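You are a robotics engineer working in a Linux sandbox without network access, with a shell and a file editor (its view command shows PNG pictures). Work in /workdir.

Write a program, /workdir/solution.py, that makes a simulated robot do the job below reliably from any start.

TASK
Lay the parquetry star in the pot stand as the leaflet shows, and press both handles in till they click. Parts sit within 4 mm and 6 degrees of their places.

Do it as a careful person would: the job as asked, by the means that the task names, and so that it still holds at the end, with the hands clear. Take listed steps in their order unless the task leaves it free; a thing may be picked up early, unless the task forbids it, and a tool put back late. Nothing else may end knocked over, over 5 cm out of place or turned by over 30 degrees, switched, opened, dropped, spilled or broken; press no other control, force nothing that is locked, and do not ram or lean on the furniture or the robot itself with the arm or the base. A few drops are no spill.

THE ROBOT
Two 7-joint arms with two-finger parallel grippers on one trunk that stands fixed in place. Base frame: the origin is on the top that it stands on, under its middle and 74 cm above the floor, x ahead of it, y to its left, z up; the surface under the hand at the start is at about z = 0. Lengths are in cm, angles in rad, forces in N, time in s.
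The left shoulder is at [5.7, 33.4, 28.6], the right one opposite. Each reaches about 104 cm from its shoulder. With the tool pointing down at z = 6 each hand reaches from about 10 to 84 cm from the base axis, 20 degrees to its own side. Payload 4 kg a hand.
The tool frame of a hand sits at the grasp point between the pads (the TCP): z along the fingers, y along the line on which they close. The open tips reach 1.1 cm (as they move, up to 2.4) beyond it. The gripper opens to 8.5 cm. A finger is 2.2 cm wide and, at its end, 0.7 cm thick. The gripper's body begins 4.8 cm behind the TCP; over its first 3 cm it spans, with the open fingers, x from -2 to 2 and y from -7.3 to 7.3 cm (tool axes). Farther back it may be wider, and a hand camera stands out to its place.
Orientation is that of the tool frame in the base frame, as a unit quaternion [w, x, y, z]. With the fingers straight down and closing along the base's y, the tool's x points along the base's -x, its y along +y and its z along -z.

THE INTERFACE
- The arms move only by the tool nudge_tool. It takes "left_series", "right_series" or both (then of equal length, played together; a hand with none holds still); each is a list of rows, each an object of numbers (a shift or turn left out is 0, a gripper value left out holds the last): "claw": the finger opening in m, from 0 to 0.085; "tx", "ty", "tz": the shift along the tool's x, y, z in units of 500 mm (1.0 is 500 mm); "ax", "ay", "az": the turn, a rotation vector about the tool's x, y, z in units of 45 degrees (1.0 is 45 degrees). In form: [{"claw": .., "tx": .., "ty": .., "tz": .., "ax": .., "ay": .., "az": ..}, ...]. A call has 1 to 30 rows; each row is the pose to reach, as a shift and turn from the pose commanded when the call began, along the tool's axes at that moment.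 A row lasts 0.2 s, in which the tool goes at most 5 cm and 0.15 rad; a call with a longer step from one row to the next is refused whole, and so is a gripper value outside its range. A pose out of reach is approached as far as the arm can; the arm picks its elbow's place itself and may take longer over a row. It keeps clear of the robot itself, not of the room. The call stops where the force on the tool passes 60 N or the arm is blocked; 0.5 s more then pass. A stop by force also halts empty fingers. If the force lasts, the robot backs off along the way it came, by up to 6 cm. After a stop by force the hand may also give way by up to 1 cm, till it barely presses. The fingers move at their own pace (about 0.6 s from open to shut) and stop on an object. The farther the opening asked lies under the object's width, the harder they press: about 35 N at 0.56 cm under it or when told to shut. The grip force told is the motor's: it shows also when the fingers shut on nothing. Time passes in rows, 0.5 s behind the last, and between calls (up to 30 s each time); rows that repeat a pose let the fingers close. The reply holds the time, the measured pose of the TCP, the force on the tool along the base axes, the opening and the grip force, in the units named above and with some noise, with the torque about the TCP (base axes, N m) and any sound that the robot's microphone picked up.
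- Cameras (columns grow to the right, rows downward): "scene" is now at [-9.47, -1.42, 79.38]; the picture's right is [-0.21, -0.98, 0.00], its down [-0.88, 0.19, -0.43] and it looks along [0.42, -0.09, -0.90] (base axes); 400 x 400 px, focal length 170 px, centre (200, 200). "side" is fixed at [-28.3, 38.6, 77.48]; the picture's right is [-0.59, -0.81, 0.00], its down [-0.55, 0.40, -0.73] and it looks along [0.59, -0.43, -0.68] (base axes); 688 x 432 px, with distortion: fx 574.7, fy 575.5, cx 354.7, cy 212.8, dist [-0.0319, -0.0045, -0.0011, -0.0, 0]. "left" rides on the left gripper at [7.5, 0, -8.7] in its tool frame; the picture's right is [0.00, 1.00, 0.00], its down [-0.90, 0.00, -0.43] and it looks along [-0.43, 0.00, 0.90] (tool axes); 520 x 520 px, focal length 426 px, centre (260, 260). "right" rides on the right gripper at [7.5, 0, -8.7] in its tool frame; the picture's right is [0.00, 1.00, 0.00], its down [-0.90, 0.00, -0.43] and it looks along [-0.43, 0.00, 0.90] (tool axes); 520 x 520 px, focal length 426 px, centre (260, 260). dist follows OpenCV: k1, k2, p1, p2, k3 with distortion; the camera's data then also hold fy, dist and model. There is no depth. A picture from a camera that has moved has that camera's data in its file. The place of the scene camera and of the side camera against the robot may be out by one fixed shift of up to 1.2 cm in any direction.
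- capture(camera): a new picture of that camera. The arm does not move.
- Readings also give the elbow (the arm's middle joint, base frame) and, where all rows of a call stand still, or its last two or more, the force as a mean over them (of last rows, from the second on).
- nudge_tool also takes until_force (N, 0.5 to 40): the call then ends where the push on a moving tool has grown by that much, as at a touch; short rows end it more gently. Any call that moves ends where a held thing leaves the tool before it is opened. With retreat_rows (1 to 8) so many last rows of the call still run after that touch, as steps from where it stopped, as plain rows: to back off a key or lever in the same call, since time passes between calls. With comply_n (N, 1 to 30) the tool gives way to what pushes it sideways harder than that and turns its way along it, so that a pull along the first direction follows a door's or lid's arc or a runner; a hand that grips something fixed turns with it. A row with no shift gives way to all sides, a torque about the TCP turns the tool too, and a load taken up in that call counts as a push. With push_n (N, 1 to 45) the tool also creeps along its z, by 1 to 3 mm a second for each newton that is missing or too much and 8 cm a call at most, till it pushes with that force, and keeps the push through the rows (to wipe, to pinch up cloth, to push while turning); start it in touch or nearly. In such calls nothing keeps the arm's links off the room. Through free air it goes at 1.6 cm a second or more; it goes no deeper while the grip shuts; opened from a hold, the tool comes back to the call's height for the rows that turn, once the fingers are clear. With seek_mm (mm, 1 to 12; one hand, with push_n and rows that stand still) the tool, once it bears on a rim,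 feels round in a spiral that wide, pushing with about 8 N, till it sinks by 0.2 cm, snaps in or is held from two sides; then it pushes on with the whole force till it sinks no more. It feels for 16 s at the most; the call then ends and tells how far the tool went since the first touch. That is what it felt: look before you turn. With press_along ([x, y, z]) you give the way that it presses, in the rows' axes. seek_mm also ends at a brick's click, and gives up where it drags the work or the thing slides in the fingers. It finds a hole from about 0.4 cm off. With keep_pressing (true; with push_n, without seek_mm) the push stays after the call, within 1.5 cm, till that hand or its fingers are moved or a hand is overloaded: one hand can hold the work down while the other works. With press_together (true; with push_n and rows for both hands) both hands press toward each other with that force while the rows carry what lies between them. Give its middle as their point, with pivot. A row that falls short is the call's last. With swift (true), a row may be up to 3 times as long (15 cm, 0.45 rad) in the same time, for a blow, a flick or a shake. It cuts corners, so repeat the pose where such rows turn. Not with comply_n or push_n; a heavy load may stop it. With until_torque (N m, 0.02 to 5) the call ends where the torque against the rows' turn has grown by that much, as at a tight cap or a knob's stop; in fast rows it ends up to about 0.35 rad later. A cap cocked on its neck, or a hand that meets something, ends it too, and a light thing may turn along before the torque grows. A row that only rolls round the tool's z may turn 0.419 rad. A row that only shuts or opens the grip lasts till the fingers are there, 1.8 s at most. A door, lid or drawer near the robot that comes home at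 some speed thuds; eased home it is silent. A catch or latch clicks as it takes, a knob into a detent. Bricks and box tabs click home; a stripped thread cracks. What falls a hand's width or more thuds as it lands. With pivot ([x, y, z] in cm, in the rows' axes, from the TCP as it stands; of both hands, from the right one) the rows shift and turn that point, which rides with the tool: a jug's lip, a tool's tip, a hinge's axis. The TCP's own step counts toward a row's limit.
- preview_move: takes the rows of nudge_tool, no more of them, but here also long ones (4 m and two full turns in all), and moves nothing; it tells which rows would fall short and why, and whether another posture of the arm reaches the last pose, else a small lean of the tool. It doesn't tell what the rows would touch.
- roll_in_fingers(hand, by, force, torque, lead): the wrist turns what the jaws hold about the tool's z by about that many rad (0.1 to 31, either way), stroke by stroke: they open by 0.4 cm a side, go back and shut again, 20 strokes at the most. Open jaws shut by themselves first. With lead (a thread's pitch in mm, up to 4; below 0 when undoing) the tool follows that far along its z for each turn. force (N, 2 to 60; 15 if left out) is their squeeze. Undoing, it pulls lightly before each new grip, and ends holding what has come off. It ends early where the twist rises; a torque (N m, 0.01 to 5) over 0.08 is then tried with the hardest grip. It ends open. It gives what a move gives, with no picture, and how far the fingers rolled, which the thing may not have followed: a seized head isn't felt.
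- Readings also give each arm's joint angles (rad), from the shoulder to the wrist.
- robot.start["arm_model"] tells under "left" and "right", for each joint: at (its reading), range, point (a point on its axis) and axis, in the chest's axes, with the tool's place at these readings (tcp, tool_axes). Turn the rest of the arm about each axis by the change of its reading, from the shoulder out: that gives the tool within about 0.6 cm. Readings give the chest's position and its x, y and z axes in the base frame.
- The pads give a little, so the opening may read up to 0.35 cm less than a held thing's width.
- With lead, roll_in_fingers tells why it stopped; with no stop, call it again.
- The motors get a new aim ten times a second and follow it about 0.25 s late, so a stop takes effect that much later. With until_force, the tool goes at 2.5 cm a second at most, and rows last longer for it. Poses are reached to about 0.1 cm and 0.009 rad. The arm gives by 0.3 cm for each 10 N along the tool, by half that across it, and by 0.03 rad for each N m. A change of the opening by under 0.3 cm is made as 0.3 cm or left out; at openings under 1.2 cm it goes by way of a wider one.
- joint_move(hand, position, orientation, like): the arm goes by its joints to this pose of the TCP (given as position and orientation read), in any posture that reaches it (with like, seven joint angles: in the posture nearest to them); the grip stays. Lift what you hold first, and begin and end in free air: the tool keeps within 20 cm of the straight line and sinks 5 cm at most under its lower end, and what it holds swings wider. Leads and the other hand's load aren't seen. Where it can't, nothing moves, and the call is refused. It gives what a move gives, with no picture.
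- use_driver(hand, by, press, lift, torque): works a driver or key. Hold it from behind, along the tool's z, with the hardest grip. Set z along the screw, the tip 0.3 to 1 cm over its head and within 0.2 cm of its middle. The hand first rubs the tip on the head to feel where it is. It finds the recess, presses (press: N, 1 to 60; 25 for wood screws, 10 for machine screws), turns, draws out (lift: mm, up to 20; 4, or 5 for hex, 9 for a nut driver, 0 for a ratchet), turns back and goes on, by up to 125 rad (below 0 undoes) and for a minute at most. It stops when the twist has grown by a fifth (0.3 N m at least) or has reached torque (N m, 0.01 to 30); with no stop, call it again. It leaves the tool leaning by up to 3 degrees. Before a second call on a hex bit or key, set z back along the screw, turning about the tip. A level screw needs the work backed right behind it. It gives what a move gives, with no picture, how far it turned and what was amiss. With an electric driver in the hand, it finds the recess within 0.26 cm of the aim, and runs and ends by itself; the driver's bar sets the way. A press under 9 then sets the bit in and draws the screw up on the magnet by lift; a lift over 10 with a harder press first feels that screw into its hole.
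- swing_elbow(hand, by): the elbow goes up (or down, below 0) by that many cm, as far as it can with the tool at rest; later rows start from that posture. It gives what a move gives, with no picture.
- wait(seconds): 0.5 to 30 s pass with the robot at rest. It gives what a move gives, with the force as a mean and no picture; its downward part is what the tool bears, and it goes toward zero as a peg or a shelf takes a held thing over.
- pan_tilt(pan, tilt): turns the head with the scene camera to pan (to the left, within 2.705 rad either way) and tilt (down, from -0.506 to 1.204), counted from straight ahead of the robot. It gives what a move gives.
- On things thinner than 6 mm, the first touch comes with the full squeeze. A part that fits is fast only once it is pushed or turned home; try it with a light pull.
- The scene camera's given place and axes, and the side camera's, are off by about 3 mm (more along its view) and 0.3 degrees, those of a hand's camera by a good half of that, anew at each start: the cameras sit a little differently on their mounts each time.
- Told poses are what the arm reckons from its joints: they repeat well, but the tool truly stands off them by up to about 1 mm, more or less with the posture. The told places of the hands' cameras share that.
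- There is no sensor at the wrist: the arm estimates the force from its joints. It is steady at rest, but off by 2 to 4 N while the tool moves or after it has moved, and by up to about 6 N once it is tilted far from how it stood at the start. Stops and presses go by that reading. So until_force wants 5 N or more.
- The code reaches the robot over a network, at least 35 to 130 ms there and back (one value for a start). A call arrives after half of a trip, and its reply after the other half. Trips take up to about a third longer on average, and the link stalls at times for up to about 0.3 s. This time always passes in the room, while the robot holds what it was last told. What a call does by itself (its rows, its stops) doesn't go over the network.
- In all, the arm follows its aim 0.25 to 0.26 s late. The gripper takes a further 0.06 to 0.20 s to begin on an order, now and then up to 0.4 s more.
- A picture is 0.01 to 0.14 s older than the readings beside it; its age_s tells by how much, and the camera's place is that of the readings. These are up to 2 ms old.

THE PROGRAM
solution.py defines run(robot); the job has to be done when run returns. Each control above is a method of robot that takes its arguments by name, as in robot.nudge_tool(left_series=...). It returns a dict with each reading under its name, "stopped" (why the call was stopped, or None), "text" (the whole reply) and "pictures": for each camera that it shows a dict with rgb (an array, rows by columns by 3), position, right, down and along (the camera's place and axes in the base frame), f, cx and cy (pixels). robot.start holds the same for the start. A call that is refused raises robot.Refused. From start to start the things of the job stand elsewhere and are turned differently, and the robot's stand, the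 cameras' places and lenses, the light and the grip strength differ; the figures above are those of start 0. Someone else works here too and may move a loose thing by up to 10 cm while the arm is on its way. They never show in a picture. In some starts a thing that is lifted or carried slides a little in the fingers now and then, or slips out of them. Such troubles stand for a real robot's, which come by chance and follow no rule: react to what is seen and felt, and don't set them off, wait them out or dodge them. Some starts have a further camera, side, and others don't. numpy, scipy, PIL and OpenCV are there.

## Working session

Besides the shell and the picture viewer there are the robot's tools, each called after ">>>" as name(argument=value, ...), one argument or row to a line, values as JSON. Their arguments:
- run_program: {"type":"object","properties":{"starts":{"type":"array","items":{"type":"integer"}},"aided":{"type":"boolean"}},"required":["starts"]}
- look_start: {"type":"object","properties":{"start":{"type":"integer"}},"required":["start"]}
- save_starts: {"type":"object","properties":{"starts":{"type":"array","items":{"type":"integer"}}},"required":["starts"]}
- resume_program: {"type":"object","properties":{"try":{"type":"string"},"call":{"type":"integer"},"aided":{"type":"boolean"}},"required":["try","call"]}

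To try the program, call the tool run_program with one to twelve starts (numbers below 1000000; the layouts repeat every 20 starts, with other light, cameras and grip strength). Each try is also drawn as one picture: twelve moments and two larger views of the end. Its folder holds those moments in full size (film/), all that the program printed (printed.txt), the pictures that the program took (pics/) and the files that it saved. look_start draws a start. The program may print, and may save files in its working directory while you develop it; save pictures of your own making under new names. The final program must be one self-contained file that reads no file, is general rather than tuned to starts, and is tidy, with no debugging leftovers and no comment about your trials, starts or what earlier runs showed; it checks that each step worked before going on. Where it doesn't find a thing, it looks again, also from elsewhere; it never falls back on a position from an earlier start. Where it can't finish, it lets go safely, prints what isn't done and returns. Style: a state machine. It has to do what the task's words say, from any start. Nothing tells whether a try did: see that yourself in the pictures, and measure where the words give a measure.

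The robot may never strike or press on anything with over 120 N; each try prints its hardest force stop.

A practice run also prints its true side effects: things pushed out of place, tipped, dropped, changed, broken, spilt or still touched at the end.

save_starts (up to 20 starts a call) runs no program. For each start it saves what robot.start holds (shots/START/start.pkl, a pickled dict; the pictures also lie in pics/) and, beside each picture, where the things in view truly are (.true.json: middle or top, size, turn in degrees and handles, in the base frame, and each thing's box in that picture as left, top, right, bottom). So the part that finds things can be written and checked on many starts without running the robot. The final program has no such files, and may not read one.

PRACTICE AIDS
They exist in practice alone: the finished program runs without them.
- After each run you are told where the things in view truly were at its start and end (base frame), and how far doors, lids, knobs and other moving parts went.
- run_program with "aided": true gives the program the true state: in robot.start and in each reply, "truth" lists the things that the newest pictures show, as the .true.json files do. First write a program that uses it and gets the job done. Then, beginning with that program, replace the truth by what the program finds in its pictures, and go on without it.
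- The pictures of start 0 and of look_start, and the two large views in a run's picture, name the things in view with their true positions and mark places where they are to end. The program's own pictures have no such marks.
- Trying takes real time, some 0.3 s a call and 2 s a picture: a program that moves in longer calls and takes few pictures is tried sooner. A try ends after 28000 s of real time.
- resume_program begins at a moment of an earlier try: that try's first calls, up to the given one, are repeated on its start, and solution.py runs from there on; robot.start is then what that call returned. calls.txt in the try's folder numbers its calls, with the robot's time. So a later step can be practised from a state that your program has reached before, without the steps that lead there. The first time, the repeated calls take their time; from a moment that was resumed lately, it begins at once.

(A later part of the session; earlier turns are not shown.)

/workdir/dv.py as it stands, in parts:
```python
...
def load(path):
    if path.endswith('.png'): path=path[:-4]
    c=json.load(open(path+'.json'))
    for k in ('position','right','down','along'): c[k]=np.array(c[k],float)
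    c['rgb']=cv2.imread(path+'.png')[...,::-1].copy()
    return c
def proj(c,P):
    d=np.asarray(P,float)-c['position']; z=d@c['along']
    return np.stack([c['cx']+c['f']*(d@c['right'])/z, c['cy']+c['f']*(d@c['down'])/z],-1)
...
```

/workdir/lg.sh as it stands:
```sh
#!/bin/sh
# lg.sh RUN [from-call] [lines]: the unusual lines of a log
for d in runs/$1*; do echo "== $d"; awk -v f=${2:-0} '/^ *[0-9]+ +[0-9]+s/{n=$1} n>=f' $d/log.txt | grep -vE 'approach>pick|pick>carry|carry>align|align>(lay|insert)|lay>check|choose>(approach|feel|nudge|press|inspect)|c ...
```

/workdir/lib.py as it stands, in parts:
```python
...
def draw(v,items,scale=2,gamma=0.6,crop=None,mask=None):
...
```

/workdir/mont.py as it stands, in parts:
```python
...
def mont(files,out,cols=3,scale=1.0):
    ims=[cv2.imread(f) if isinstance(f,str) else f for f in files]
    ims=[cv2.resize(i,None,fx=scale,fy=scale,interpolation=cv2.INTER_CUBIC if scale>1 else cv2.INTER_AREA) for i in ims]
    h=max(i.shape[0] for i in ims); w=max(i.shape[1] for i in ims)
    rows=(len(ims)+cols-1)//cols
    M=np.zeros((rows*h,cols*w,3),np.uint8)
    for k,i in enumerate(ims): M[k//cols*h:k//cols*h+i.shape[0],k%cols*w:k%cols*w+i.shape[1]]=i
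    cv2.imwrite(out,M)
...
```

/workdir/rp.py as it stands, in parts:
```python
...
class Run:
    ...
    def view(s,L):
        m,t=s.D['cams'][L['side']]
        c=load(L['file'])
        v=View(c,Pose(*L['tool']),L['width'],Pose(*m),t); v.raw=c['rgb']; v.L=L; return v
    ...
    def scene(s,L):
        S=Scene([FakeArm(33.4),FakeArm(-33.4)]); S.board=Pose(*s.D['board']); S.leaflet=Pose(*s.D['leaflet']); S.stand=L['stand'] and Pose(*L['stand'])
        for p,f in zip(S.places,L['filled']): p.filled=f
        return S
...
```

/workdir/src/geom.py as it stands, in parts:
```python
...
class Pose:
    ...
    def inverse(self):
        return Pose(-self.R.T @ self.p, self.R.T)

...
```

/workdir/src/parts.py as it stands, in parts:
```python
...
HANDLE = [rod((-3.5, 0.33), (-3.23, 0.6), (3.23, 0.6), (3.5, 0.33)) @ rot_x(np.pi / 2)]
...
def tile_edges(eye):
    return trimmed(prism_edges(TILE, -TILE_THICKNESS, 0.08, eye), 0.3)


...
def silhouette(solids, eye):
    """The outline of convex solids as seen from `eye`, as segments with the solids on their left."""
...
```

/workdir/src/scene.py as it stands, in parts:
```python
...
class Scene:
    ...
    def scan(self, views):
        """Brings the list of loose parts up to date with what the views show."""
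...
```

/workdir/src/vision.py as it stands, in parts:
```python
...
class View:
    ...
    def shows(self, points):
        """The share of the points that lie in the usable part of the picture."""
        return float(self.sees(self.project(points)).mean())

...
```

View /workdir/v/a.png

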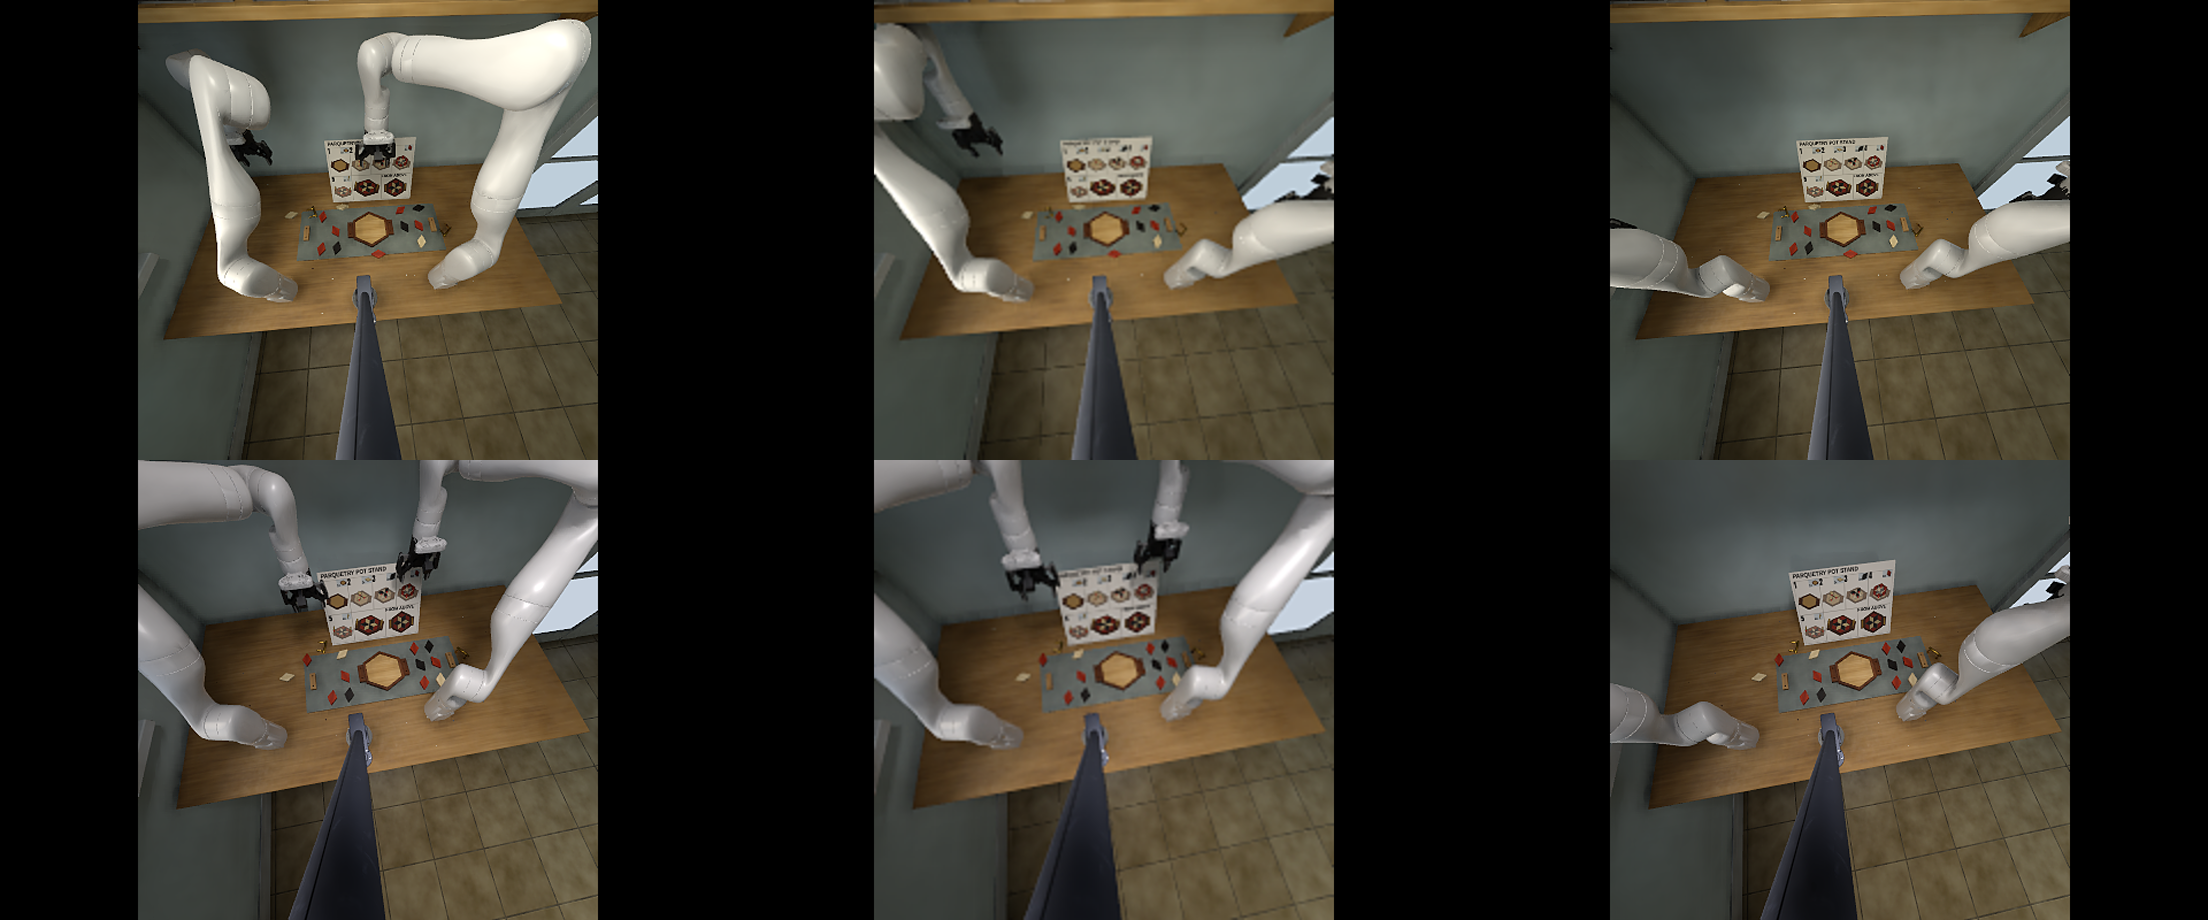

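```bash
cd /workdir && cat > solution.py <<'E'
def run(robot):
    for pan, tilt in ((-0.5, 0.45), (0.5, 0.45), (1.3, 0.5), (-1.3, 0.5)):
        robot.pan_tilt(pan=pan, tilt=tilt)
        robot.capture(camera="scene")
E
```

```text
(no output)
```

>>> run_program(
  starts=[1,6],
  aided=true,
)

```text
start 1: the program ran to its end; ended at 9 s after 8 calls; force stops 0; side effects: none; picture: runs/015_start1/film.png
truly, at the start (base frame, cm): cream diamond middle [43.6, 35.2, 0.7], turned -73.0 degrees; black diamond middle [23.2, 11.5, 1.6], turned -14.0 degrees; cream diamond middle [23.2, -28.7, 1.6], turned -14.0 degrees; black diamond middle [32.0, -22.1, 1.6], turned 24.0 degrees; cream diamond middle [46.4, 8.6, 1.3], turned -88.0 degrees; black diamond middle [42.4, -31.5, 1.6], turned 94.0 degrees; red diamond middle [32.0, 12.1, 1.6], turned 24.0 degrees; red diamond middle [23.2, 18.7, 1.6], turned -14.0 degrees; red diamond middle [40.8, 18.7, 1.6], turned -8.0 degrees; red diamond middle [18.6, -7.6, 1.6], turned -94.0 degrees; red diamond middle [41.7, -21.6, 1.6], turned 126.0 degrees; red diamond middle [32.0, -29.3, 1.6], turned 24.0 degrees; bar handle middle [43.9, 24.7, 1.5], turned -70.0 degrees; bar handle middle [29.0, -42.1, 1.2], turned -138.0 degrees; parquetry leaflet middle [59.8, -7.5, 13.3], turned -91.0 degrees; pot stand middle [32.0, -5.0, 1.8], turned -90.0 degrees
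truly, at the end (base frame, cm): cream diamond middle [43.6, 35.2, 0.7], turned -73.0 degrees; black diamond middle [23.2, 11.5, 1.6], turned -14.0 degrees; cream diamond middle [23.2, -28.7, 1.6], turned -14.0 degrees; black diamond middle [32.0, -22.1, 1.6], turned 24.0 degrees; cream diamond middle [46.4, 8.6, 1.3], turned -88.0 degrees; black diamond middle [42.4, -31.5, 1.6], turned 94.0 degrees; red diamond middle [32.0, 12.1, 1.6], turned 24.0 degrees; red diamond middle [23.2, 18.7, 1.6], turned -14.0 degrees; red diamond middle [40.8, 18.7, 1.6], turned -8.0 degrees; red diamond middle [18.6, -7.6, 1.6], turned -94.0 degrees; red diamond middle [41.7, -21.6, 1.6], turned 126.0 degrees; red diamond middle [32.0, -29.3, 1.6], turned 24.0 degrees; bar handle middle [43.9, 24.7, 1.5], turned -70.0 degrees; bar handle middle [29.0, -42.1, 1.2], turned -138.0 degrees; parquetry leaflet middle [59.8, -7.5, 13.3], turned -91.0 degrees; pot stand middle [32.0, -5.0, 1.8], turned -90.0 degrees

start 6: the program ran to its end; ended at 9 s after 8 calls; force stops 0; side effects: none; picture: runs/015_start6/film.png
truly, at the start (base frame, cm): cream diamond middle [31.4, 27.6, 0.7], turned -83.0 degrees; black diamond middle [18.2, 1.5, 1.6], turned -14.0 degrees; cream diamond middle [18.2, -38.7, 1.6], turned -14.0 degrees; black diamond middle [27.0, -32.1, 1.6], turned 24.0 degrees; cream diamond middle [38.3, 2.0, 1.6], turned 127.0 degrees; black diamond middle [35.8, -38.7, 1.6], turned -8.0 degrees; red diamond middle [27.0, 2.1, 1.6], turned 24.0 degrees; red diamond middle [18.2, 8.7, 1.6], turned -14.0 degrees; red diamond middle [38.3, 18.2, 1.6], turned 174.0 degrees; red diamond middle [18.2, -31.5, 1.6], turned -14.0 degrees; red diamond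 middle [35.8, -31.5, 1.6], turned -8.0 degrees; red diamond middle [27.0, -39.3, 1.6], turned 24.0 degrees; bar handle middle [45.0, 11.3, 0.6], turned -106.0 degrees; bar handle middle [29.7, -52.7, 0.9], turned -56.0 degrees; parquetry leaflet middle [54.5, -15.0, 13.3], turned -90.0 degrees; pot stand middle [27.0, -15.0, 1.8], turned -90.0 degrees
truly, at the end (base frame, cm): cream diamond middle [31.4, 27.6, 0.7], turned -83.0 degrees; black diamond middle [18.2, 1.5, 1.6], turned -14.0 degrees; cream diamond middle [18.2, -38.7, 1.6], turned -14.0 degrees; black diamond middle [27.0, -32.1, 1.6], turned 24.0 degrees; cream diamond middle [38.3, 2.0, 1.6], turned 127.0 degrees; black diamond middle [35.8, -38.7, 1.6], turned -8.0 degrees; red diamond middle [27.0, 2.1, 1.6], turned 24.0 degrees; red diamond middle [18.2, 8.7, 1.6], turned -14.0 degrees; red diamond middle [38.3, 18.2, 1.6], turned 174.0 degrees; red diamond middle [18.2, -31.5, 1.6], turned -14.0 degrees; red diamond middle [35.8, -31.5, 1.6], turned -8.0 degrees; red diamond middle [27.0, -39.3, 1.6], turned 24.0 degrees; bar handle middle [45.0, 11.3, 0.6], turned -106.0 degrees; bar handle middle [29.7, -52.7, 0.9], turned -56.0 degrees; parquetry leaflet middle [54.5, -15.0, 13.3], turned -90.0 degrees; pot stand middle [27.0, -15.0, 1.8], turned -90.0 degrees
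```

```bash
cd /workdir && python - <<'E'
from rp import *
F=sorted(glob.glob('runs/015_start1/pics/*scene.png'))[1:]+sorted(glob.glob('runs/015_start6/pics/*scene.png'))[1:]
print(F[:4]); mont(F,'v/a.png',4,1.0)
E
```

```text
['runs/015_start1/pics/002_scene.png', 'runs/015_start1/pics/004_scene.png', 'runs/015_start1/pics/006_scene.png', 'runs/015_start1/pics/008_scene.png']
```

View /workdir/v/a.png

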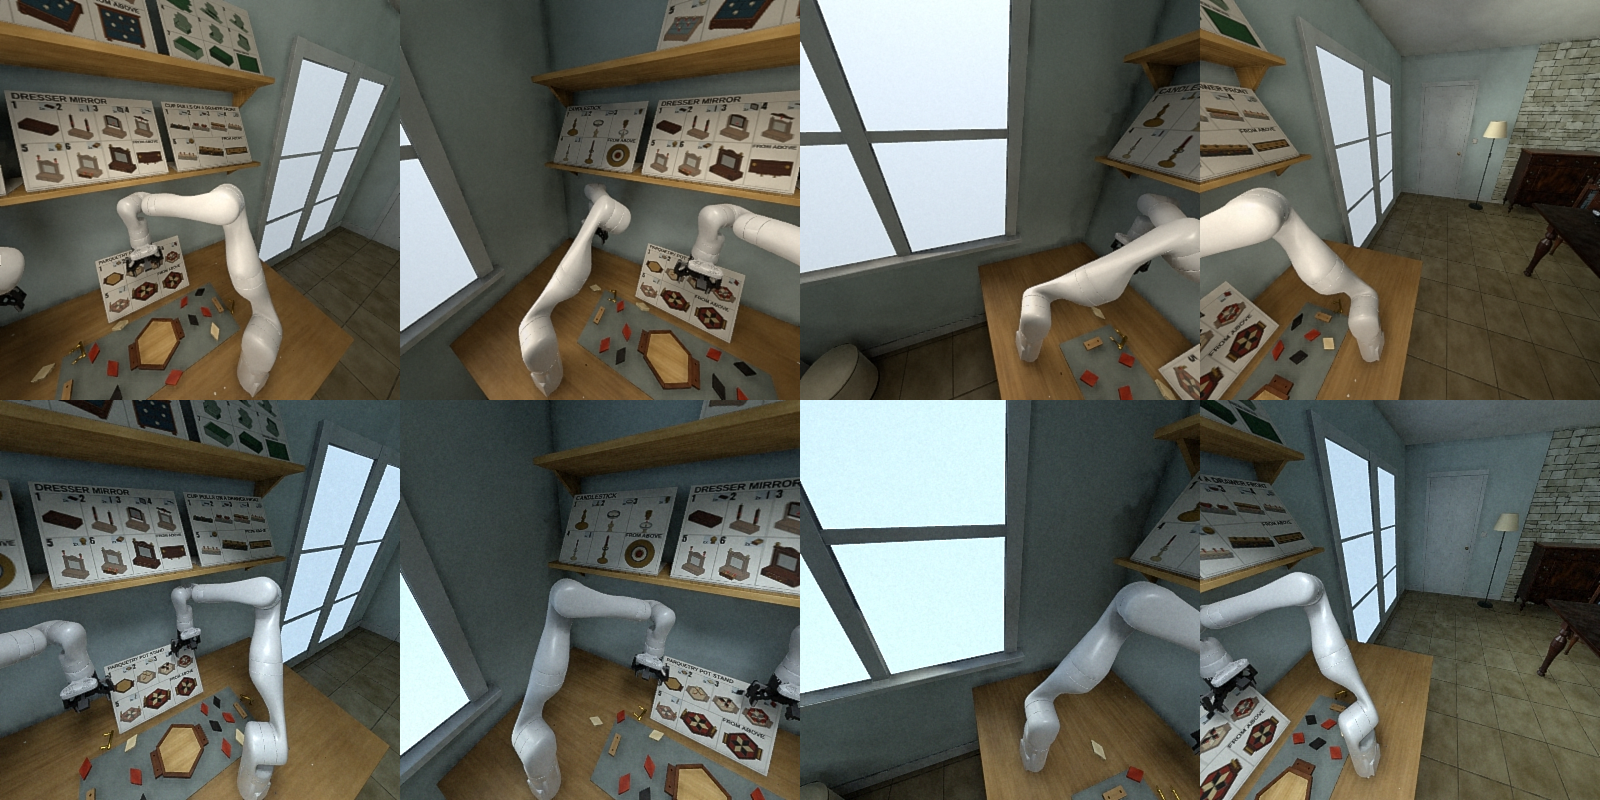

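```bash
cd /workdir && python - <<'E'
from rp import *
from dv import proj
ims=[]
for s,wall in ((1,72),(6,67)):
  for k,(u,v) in (('002',(240,190)),('006',(340,165))):
    c=load(f'runs/015_start{s}/pics/{k}_scene.png'); im=cv2.resize((255*(c['rgb']/255)**.7).astype(np.uint8)[...,::-1],None,fx=4,fy=4,interpolation=cv2.INTER_CUBIC)
    for x,z,col in ((wall,0,(0,255,0)),(wall-22,68,(0,0,255)),(wall,70,(255,0,0))):
        P=np.array([(x,y,z) for y in np.arange(-90,95,5)]); P=P[(P-c['position'])@c['along']>10]
        for p in proj(c,P)*4: cv2.circle(im,tuple(int(a) for a in p),2,col,-1)
    ims.append(im[(v-45)*4:(v+85)*4,(u-70)*4:(u+50)*4])
mont(ims,'v/a.png',4)
E
```

```text
(no output)
```

View /workdir/v/a.png

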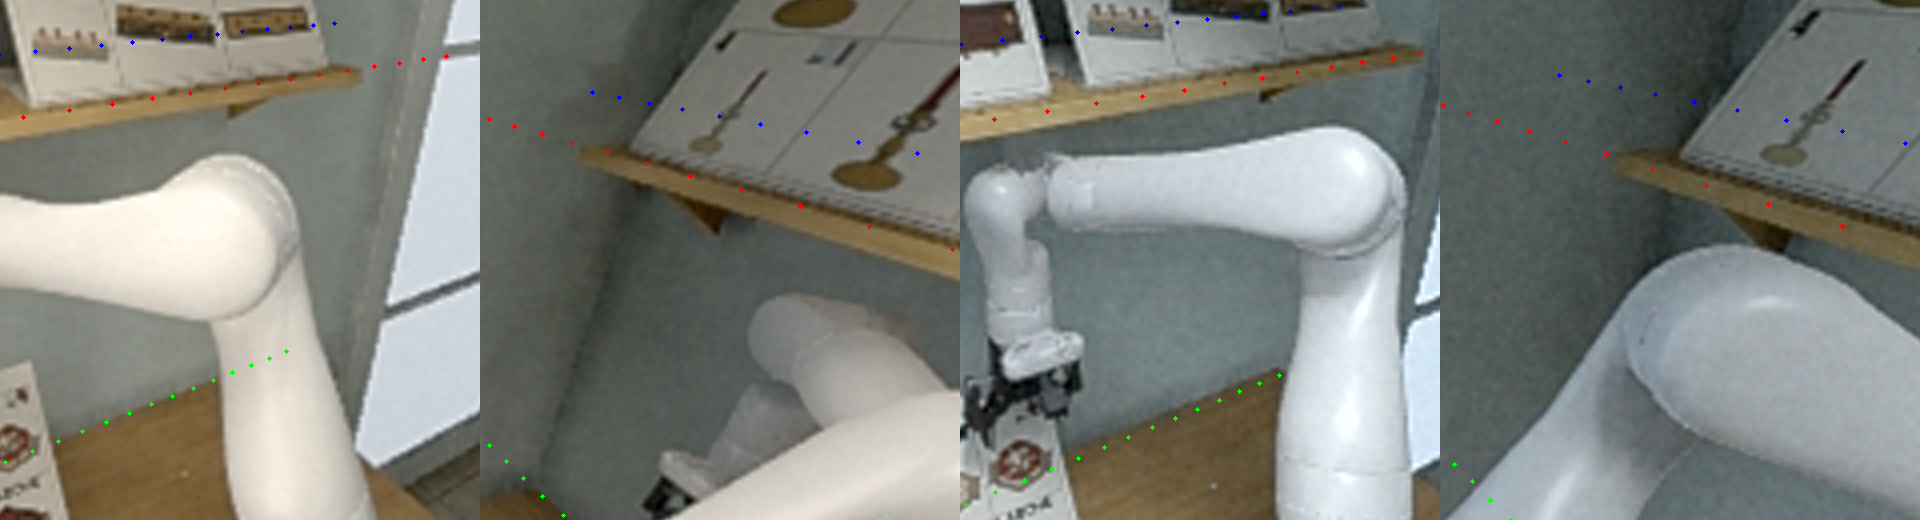

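```bash
cd /workdir && cat >> rp.py <<'E'
def outline(t,v):
    eye=t.pose.inverse()(v.camera.p)
    return t.pose(silhouette(HANDLE,eye) if t.is_handle else tile_edges(eye))
def show(R,looks,P,r=200,scale=1.6,rescan=True):
    V=[R.view(L) for L in looks]; S=R.scene(looks[-1])
    if rescan: S.scan(V); print([(t.kind,t.pose.p,round(np.degrees(t.pose.tilt))) for t in S.loose])
    return [draw(v,[(outline(t,v),(0,255,0)) for t in S.loose],scale=scale,crop=(np.array(P,float),r)) for v in V]
def rng(R,a,b): return [L for L in R.looks if a<=L['n']<=b]
E
cat > u1.py <<'E'
from rp import *
R=Run('014_start0'); ims=show(R,rng(R,581,592),(24.5,-11.7,2.4))
R=Run('014_start9'); ims+=show(R,rng(R,66,72),(34.5,8.3,3))
Ls=[L for L in rng(R,609,641) if R.view(L).shows(np.array([[28.3,-29.7,1.6]]))]; ims+=show(R,Ls[:2],(28.3,-29.7,1.6),scale=3.5)
mont(ims,'v/a.png',3)
E
python u1.py; ./lg.sh 014_start9 660 12 | grep -v survey; grep -E "insert|press" runs/014_start9/log.txt | cut -c1-200
```

```text
[]
[('cream', array([34.48,  8.41,  3.24]), 7), ('red', array([ 23.11, -11.61,   2.22]), 0), ('black', array([24.56, 22.38,  2.2 ]), 0), ('black', array([ 31.93, -12.24,   2.19]), 0)]
[('handle', array([ 28.36, -31.28,   1.03]), 68)]
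== runs/014_start9
 662   855s put_aside>choose  hold match 0.68 0.65
 683   882s insert>choose  hold [0.14 0.08 0.14] [-0.81 -0.2  -0.38] stand [32.07  5.05  2.51] 0.1 
 687   903s press>choose  
    [694] nudge_tool row 10 (left hand): touch
    [700] nudge_tool stopped=None heard=snap F=[-5.3, 1.4, 33.7] [1.2, 3.1, 3.7]
 682   876s align>insert err [ 0.07  0.08 -0.05] yaw -0.5 tilt 0.8/1 hold [0.14 0.08 0.14] [-0.81 -0.2  -0.38] stand [32.07  5.05  2.51] 0.1 hold match 0.93 0.93 cpu 0.2
 683   882s insert>choose  hold [0.14 0.08 0.14] [-0.81 -0.2  -0.38] stand [32.07  5.05  2.51] 0.1  cpu 0.0
 687   882s choose>press   cpu 0.0
 687   903s press>choose   cpu 0.2
```

View /workdir/v/a.png

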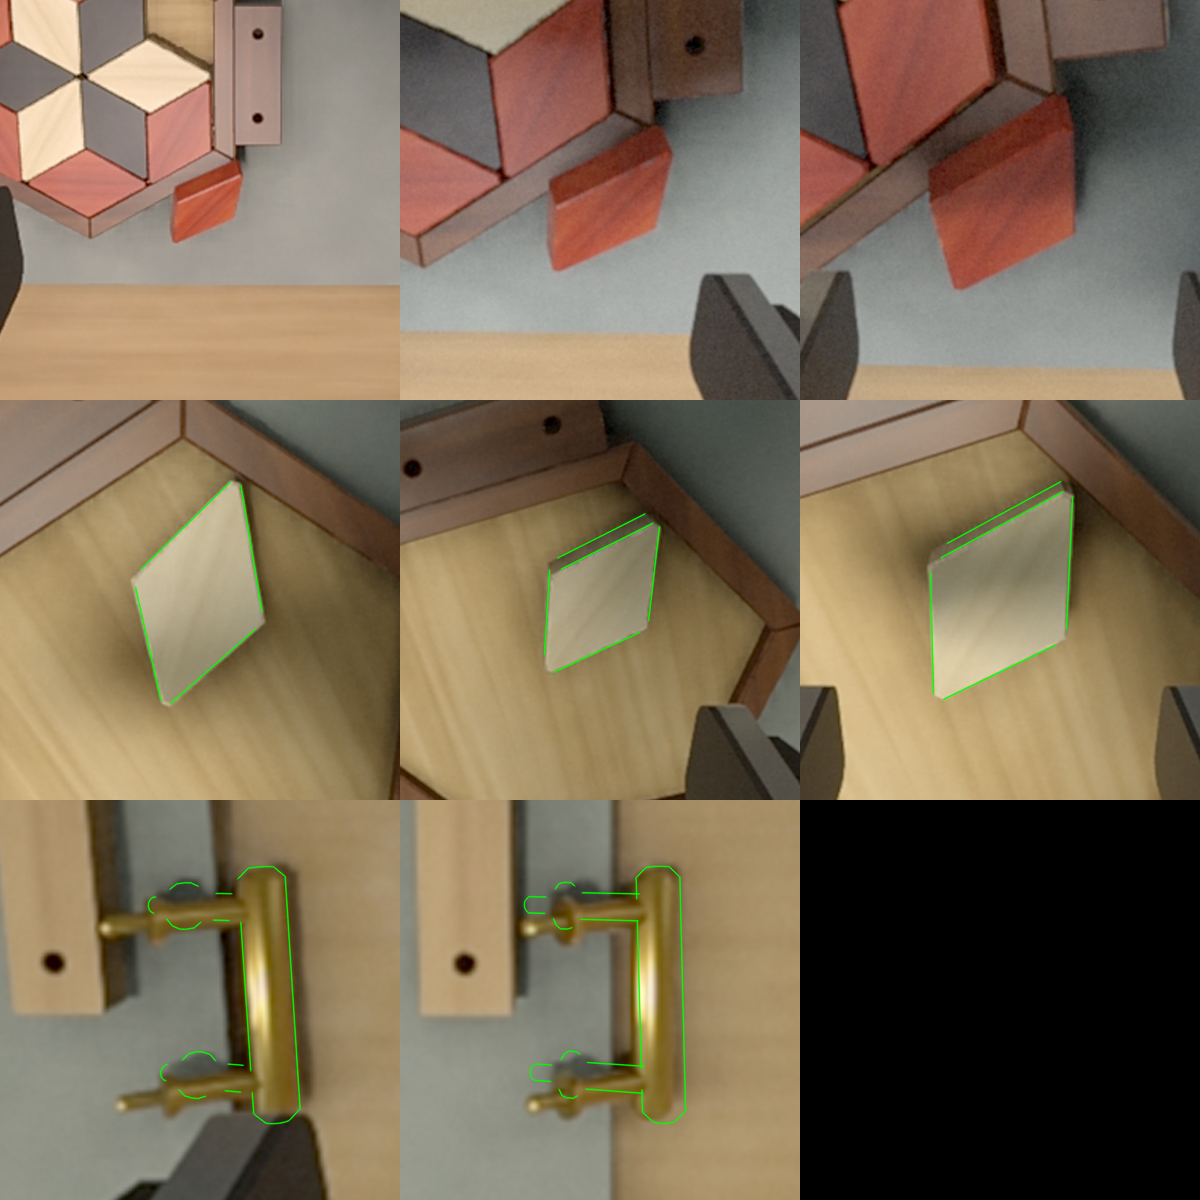

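```bash
cd /workdir && ls && wc -l src/*.py && cat build.sh && cat src/geom.py src/arm.py
```

```text
all.txt
base.py
build.sh
cal.py
dv.py
ed.py
lg.sh
lib.py
mont.py
pics
rp.py
runs
shots
solution.py
src
start0
t1.py
t10.py
t11.py
t12.py
t13.py
t14.py
t15.py
t16.py
t2.py
t3.py
t4.py
t5.py
t6.py
t7.py
t8.py
t9.py
u1.py
u2.py
v
  197 src/arm.py
   67 src/dbg.py
   99 src/geom.py
  456 src/job.py
  262 src/parts.py
  182 src/plan.py
  239 src/scene.py
  255 src/vision.py
 1757 total
#!/bin/sh
cd /workdir/src && cat geom.py arm.py vision.py parts.py scene.py plan.py job.py $1 > ../solution.py && cd .. && python -c "import solution"
import copy
import functools
import itertools

import cv2
import numpy as np
from scipy import ndimage
from scipy.spatial import ConvexHull
from scipy.spatial.transform import Rotation

# ---------------------------------------------------------------- geometry (cm, rad)

UP = np.array([0.0, 0.0, 1.0])
TOOL_DOWN = np.diag([-1.0, 1.0, -1.0])
rad = np.radians


def turn(vector):
    return Rotation.from_rotvec(vector).as_matrix()


def rot_x(angle):
    c, s = np.cos(angle), np.sin(angle)
    return np.array([[1, 0, 0], [0, c, -s], [0, s, c]])


def rot_y(angle):
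    c, s = np.cos(angle), np.sin(angle)
    return np.array([[c, 0, s], [0, 1, 0], [-s, 0, c]])


def rot_z(angle):
    c, s = np.cos(angle), np.sin(angle)
    return np.array([[c, -s, 0], [s, c, 0], [0, 0, 1]])


def rotvec(matrix):
    return Rotation.from_matrix(matrix).as_rotvec()


def wrap(angle, period=2 * np.pi):
    return (angle + period / 2) % period - period / 2


def unit(v):
    return v / (np.linalg.norm(v, axis=-1, keepdims=True) + 1e-12)


def heading(angle):
    return np.array([np.cos(angle), np.sin(angle), 0.0])


def swing(a, b):
    """Rotation vector of the shortest turn that takes the direction a to b."""
    axis = np.cross(a, b)
    return unit(axis) * np.arctan2(np.linalg.norm(axis), a @ b)


def flat_distance(a, b):
    return float(np.hypot(a[0] - b[0], a[1] - b[1]))


class Pose:
    """A place p and the axes R (columns) of a frame."""

    def __init__(self, p, R=np.eye(3)):
        self.p = np.array(p, float)
        self.R = np.array(R, float)

    def __matmul__(self, other):
        return Pose(self.p + self.R @ other.p, self.R @ other.R)

    def __call__(self, points):
        return np.asarray(points, float) @ self.R.T + self.p

    def inverse(self):
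        return Pose(-self.R.T @ self.p, self.R.T)

    def moved(self, shift):
        return Pose(self.p + shift, self.R)

    def backed(self, distance):
        return self.moved(-distance * self.R[:, 2])

    def raised_to(self, height):
        return self.moved(max(0.0, height - self.p[2]) * UP)

    @property
    def yaw(self):
        return float(np.arctan2(self.R[1, 0], self.R[0, 0]))

    @property
    def tilt(self):
        return float(np.arccos(np.clip(self.R[2, 2], -1, 1)))


def hand_down(p, yaw, pitch=0.0):
    """Tool pose with the camera on the side `yaw`; a positive pitch lowers the camera's side."""
    return Pose(p, rot_z(yaw + np.pi) @ TOOL_DOWN @ rot_y(-pitch))


# ---------------------------------------------------------------- arms

JOINT_LIMITS = np.array([3.05, 2.19, 3.05, 2.53, 3.05, 2.04, 3.05])
OPEN = 8.5


def finger_reach(width):
    """How far the finger tips stand out beyond the tool point at this opening."""
    return float(np.interp(width, [0, 1.3, 2.5, 3.6, 4.5, 5.5, 7.0, 8.5],
                           [2.40, 2.43, 2.40, 2.29, 2.17, 1.99, 1.61, 1.10]))


class Arm:
    """One arm: its readings, a simple model of its joints, and its moves."""

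    def __init__(self, robot, side):
        self.robot, self.side = robot, side
        model = robot.start["arm_model"][side]
        points = np.array(model["point"]) + robot.start["chest position"]
        self.links = list(zip(points, np.array(model["axis"]), model["at"]))
        self.tip = Pose(np.add(model["tcp"], robot.start["chest position"]), np.transpose(model["tool_axes"]))
        self.shoulder = np.array([points[0, 0], points[0, 1], points[1, 2]])
        self.upper = np.linalg.norm(points[3] - points[1])
        self.fore = np.linalg.norm(points[5] - points[3])
        self.hand = np.linalg.norm(np.array(model["tcp"]) - model["point"][5])
        self.sign = -np.sign(model["axis"][0][2])
        self.mount, self.tint = Pose([0, 0, 0]), None
        self.heard = ""
        self.read(robot.start)
        self.aim = self.pose

    def read(self, reply):
        w, x, y, z = reply[self.side + "_orientation"]
        self.pose = Pose(reply[self.side + "_position"], Rotation.from_quat([x, y, z, w]).as_matrix())
        self.width = reply[self.side + "_width"]
        self.force = np.array(reply[self.side + "_force"])
        self.joints = np.array(reply[self.side + "_joint angles"])
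        self.stopped = reply["stopped"]
        self.heard += " ".join(str(v) for k, v in reply.items() if "sound" in k or "heard" in k)

    def heard_click(self):
        return "snap" in self.heard or "click" in self.heard

    def bearing(self, p):
        return float(np.arctan2(p[1] - self.shoulder[1], p[0] - self.shoulder[0]))

    def posture(self, pose):
        """Joint angles that reach the pose with the elbow up, or None where it is too far."""
        wrist = pose.backed(self.hand).p
        v = wrist - self.shoulder
        d, a, b = np.linalg.norm(v), self.upper, self.fore
        if not abs(a - b) < d < a + b - 0.1:
            return None
        elbow = np.arccos((d * d - a * a - b * b) / (2 * a * b))
        lift = np.arccos(v[2] / d) - np.arccos((a * a + d * d - b * b) / (2 * a * d))
        bearing = self.bearing(wrist)
        M = (rot_z(bearing) @ rot_y(lift + elbow)).T @ pose.R @ rot_z(np.pi)
        side = 1.0 if M[0, 2] > -0.5 * abs(M[1, 2]) else -1.0
        roll = np.arctan2(side * M[1, 2], side * M[0, 2])
        bend = side * np.arccos(np.clip(M[2, 2], -1, 1))
        twist = np.arctan2(side * M[2, 1], -side * M[2, 0])
        s = self.sign
        return np.array([-s * bearing, lift, 0.0, elbow, s * roll, bend, s * twist])

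    def tool_at(self, joints):
        pose = self.tip
        for (point, axis, at), angle in zip(self.links[::-1], joints[::-1]):
            R = turn(axis * (angle - at))
            pose = Pose(point + R @ (pose.p - point), R @ pose.R)
        return pose

    def strain(self, pose):
        """0 for an easy pose, growing as the joints near their ends; infinite out of reach."""
        q = self.posture(pose)
        if q is None:
            return np.inf
        room = JOINT_LIMITS - np.abs(q)
        if np.any(room < [0.3, 0.1, 0, 0.04, 0.2, 0.08, 0.09]) or abs(q[0]) > 2.0:
            return np.inf
        apart = min(flat_distance(p, column) for p in pose([(0, 0, -4), (6, 0, -12), (0, 0, -self.hand)])
                    for column in (self.shoulder, self.shoulder * [1, -1, 1], UP))
        if apart < 12:
            return np.inf
        near = np.maximum(0, 1 - np.append(room, apart - 12) / [1, 1, 1, 0.2, 1.5, 0.4, 2.0, 10])
        return float(np.sum(near ** 2) + max(0, 1 - q[3] / 0.6) + max(0, 1 - abs(q[5]) / 0.3))

    def spin(self, pose, q):
        """The tool's lean off straight down, and its turn counted from the middle of the wrist's range."""
        lean = swing(-UP, pose.R[:, 2])
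        wound = 0.0 if q is None else -self.sign * (q[4] + q[6])
        return lean, wound + wrap(Pose(pose.p, turn(-lean) @ pose.R).yaw - self.bearing(pose.p) - wound)

    def way_to(self, goal):
        """Way points to the goal that keep off the own shoulder and the ends of the wrist's range."""
        start = self.aim
        (lean_a, spin_a), (lean_b, spin_b) = self.spin(start, self.joints), self.spin(goal, self.posture(goal))
        inner = min(28.0, flat_distance(start.p, self.shoulder), flat_distance(goal.p, self.shoulder))
        n = 1 + int(max(np.linalg.norm(goal.p - start.p) / 3, abs(spin_b - spin_a) / 0.25,
                        np.linalg.norm(lean_b - lean_a) / 0.2))
        way = []
        for t in np.arange(1, n) / n:
            p = start.p + t * (goal.p - start.p)
            p += heading(self.bearing(p)) * max(0.0, inner - flat_distance(p, self.shoulder))
            level = hand_down(p, self.bearing(p) + spin_a + t * (spin_b - spin_a))
            way.append(Pose(p, turn(lean_a + t * (lean_b - lean_a)) @ level.R))
        return [start, *way, goal]

    def series(self, poses, claw=None):
        """The poses as rows for this hand; their turns run on past half a turn."""
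        rows, last = [], np.zeros(3)
        for pose in poses:
            local = self.aim.inverse() @ pose
            spin = rotvec(local.R)
            last = min((spin, spin - 2 * np.pi * unit(spin)), key=lambda v: np.linalg.norm(v - last))
            rows.append(dict(zip(("tx", "ty", "tz", "ax", "ay", "az"), map(float, [*local.p / 50, *last / rad(45)]))))
            if claw is not None:
                rows[-1]["claw"] = float(np.clip(claw / 100, 0, 0.085))
        return {self.side + "_series": rows}

    def steps(self, way, step, angle):
        """The way cut into steps of at most that length and turn."""
        out, last = [], self.aim
        for pose in way:
            shift, spin = pose.p - last.p, rotvec(pose.R @ last.R.T)
            n = 1 + int(max(np.linalg.norm(shift) / step, np.linalg.norm(spin) / angle))
            out += [Pose(last.p + shift * k / n, turn(spin * k / n) @ last.R) for k in range(1, n + 1)]
            last = pose
        return out

    def keeps_wrist(self, way):
        """Whether the wrist stays bent to the same side all the way."""
        postures = [self.posture(pose) for pose in way]
        return all(q is not None and q[5] * np.sign(self.joints[5]) > 0.15 for q in postures[1:])

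    def can_follow(self, way):
        picks = np.unique(np.linspace(0, len(way) - 1, min(30, len(way))).round().astype(int))
        try:
            reply = self.robot.preview_move(**self.series([way[k] for k in picks]))
        except self.robot.Refused:
            return False
        return "short" not in reply["text"]

    def settle(self, reply, goal):
        """Takes in the reply to a move, and tells whether the goal was reached."""
        self.read(reply)
        arrived = (not self.stopped and np.linalg.norm(self.pose.p - goal.p) < 0.35
                   and np.linalg.norm(rotvec(self.pose.R @ goal.R.T)) < 0.03)
        self.aim = goal if arrived else self.pose
        return arrived

    def follow(self, way, step=4.0, claw=None, hold=0, **options):
        """Moves through the way points, and tells whether the last was reached."""
        poses = self.steps(way, step, 0.13)
        poses += poses[-1:] * hold
        while poses:
            turned = [np.linalg.norm(rotvec(self.aim.R.T @ pose.R)) > 2.6 for pose in poses[:30]]
            count = turned.index(True) if True in turned else 30
            part, poses = poses[:count], poses[count:]
            if not self.settle(self.robot.nudge_tool(**self.series(part, claw), **options), part[-1]):
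                return False
        return True

    def move(self, pose, **options):
        return self.follow([pose], **options)

    def move_exactly(self, pose, point, tolerance=0.04, **options):
        """Moves there, and corrects until a point of the tool frame lies within the tolerance."""
        arrived = self.move(pose, **options)
        for _ in range(7):
            error = pose(point) - self.pose(point)
            if not arrived or np.linalg.norm(error * [1, 1, 0.5]) < tolerance:
                break
            self.aim = pose.moved(-0.6 * error)
            arrived = self.move(pose, **options)
        return arrived

    def grip(self, width):
        self.move(self.aim, claw=width)

    def raise_elbow(self):
        self.settle(self.robot.swing_elbow(hand=self.side, by=30), self.aim)

    def look(self):
        picture = self.robot.capture(camera=self.side)["pictures"][self.side]
        return View(picture, self.pose, self.width, self.mount, self.tint)

    def swing_to(self, pose):
        """Goes to the pose by the joints, into the posture with the elbow up."""
        x, y, z, w = map(float, Rotation.from_matrix(pose.R).as_quat())
        try:
            reply = self.robot.joint_move(hand=self.side, position=pose.p.tolist(), orientation=[w, x, y, z],
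                                          like=self.posture(pose).tolist())
        except self.robot.Refused:
            return False
        return self.settle(reply, pose) or (not self.stopped and self.move(pose))
```

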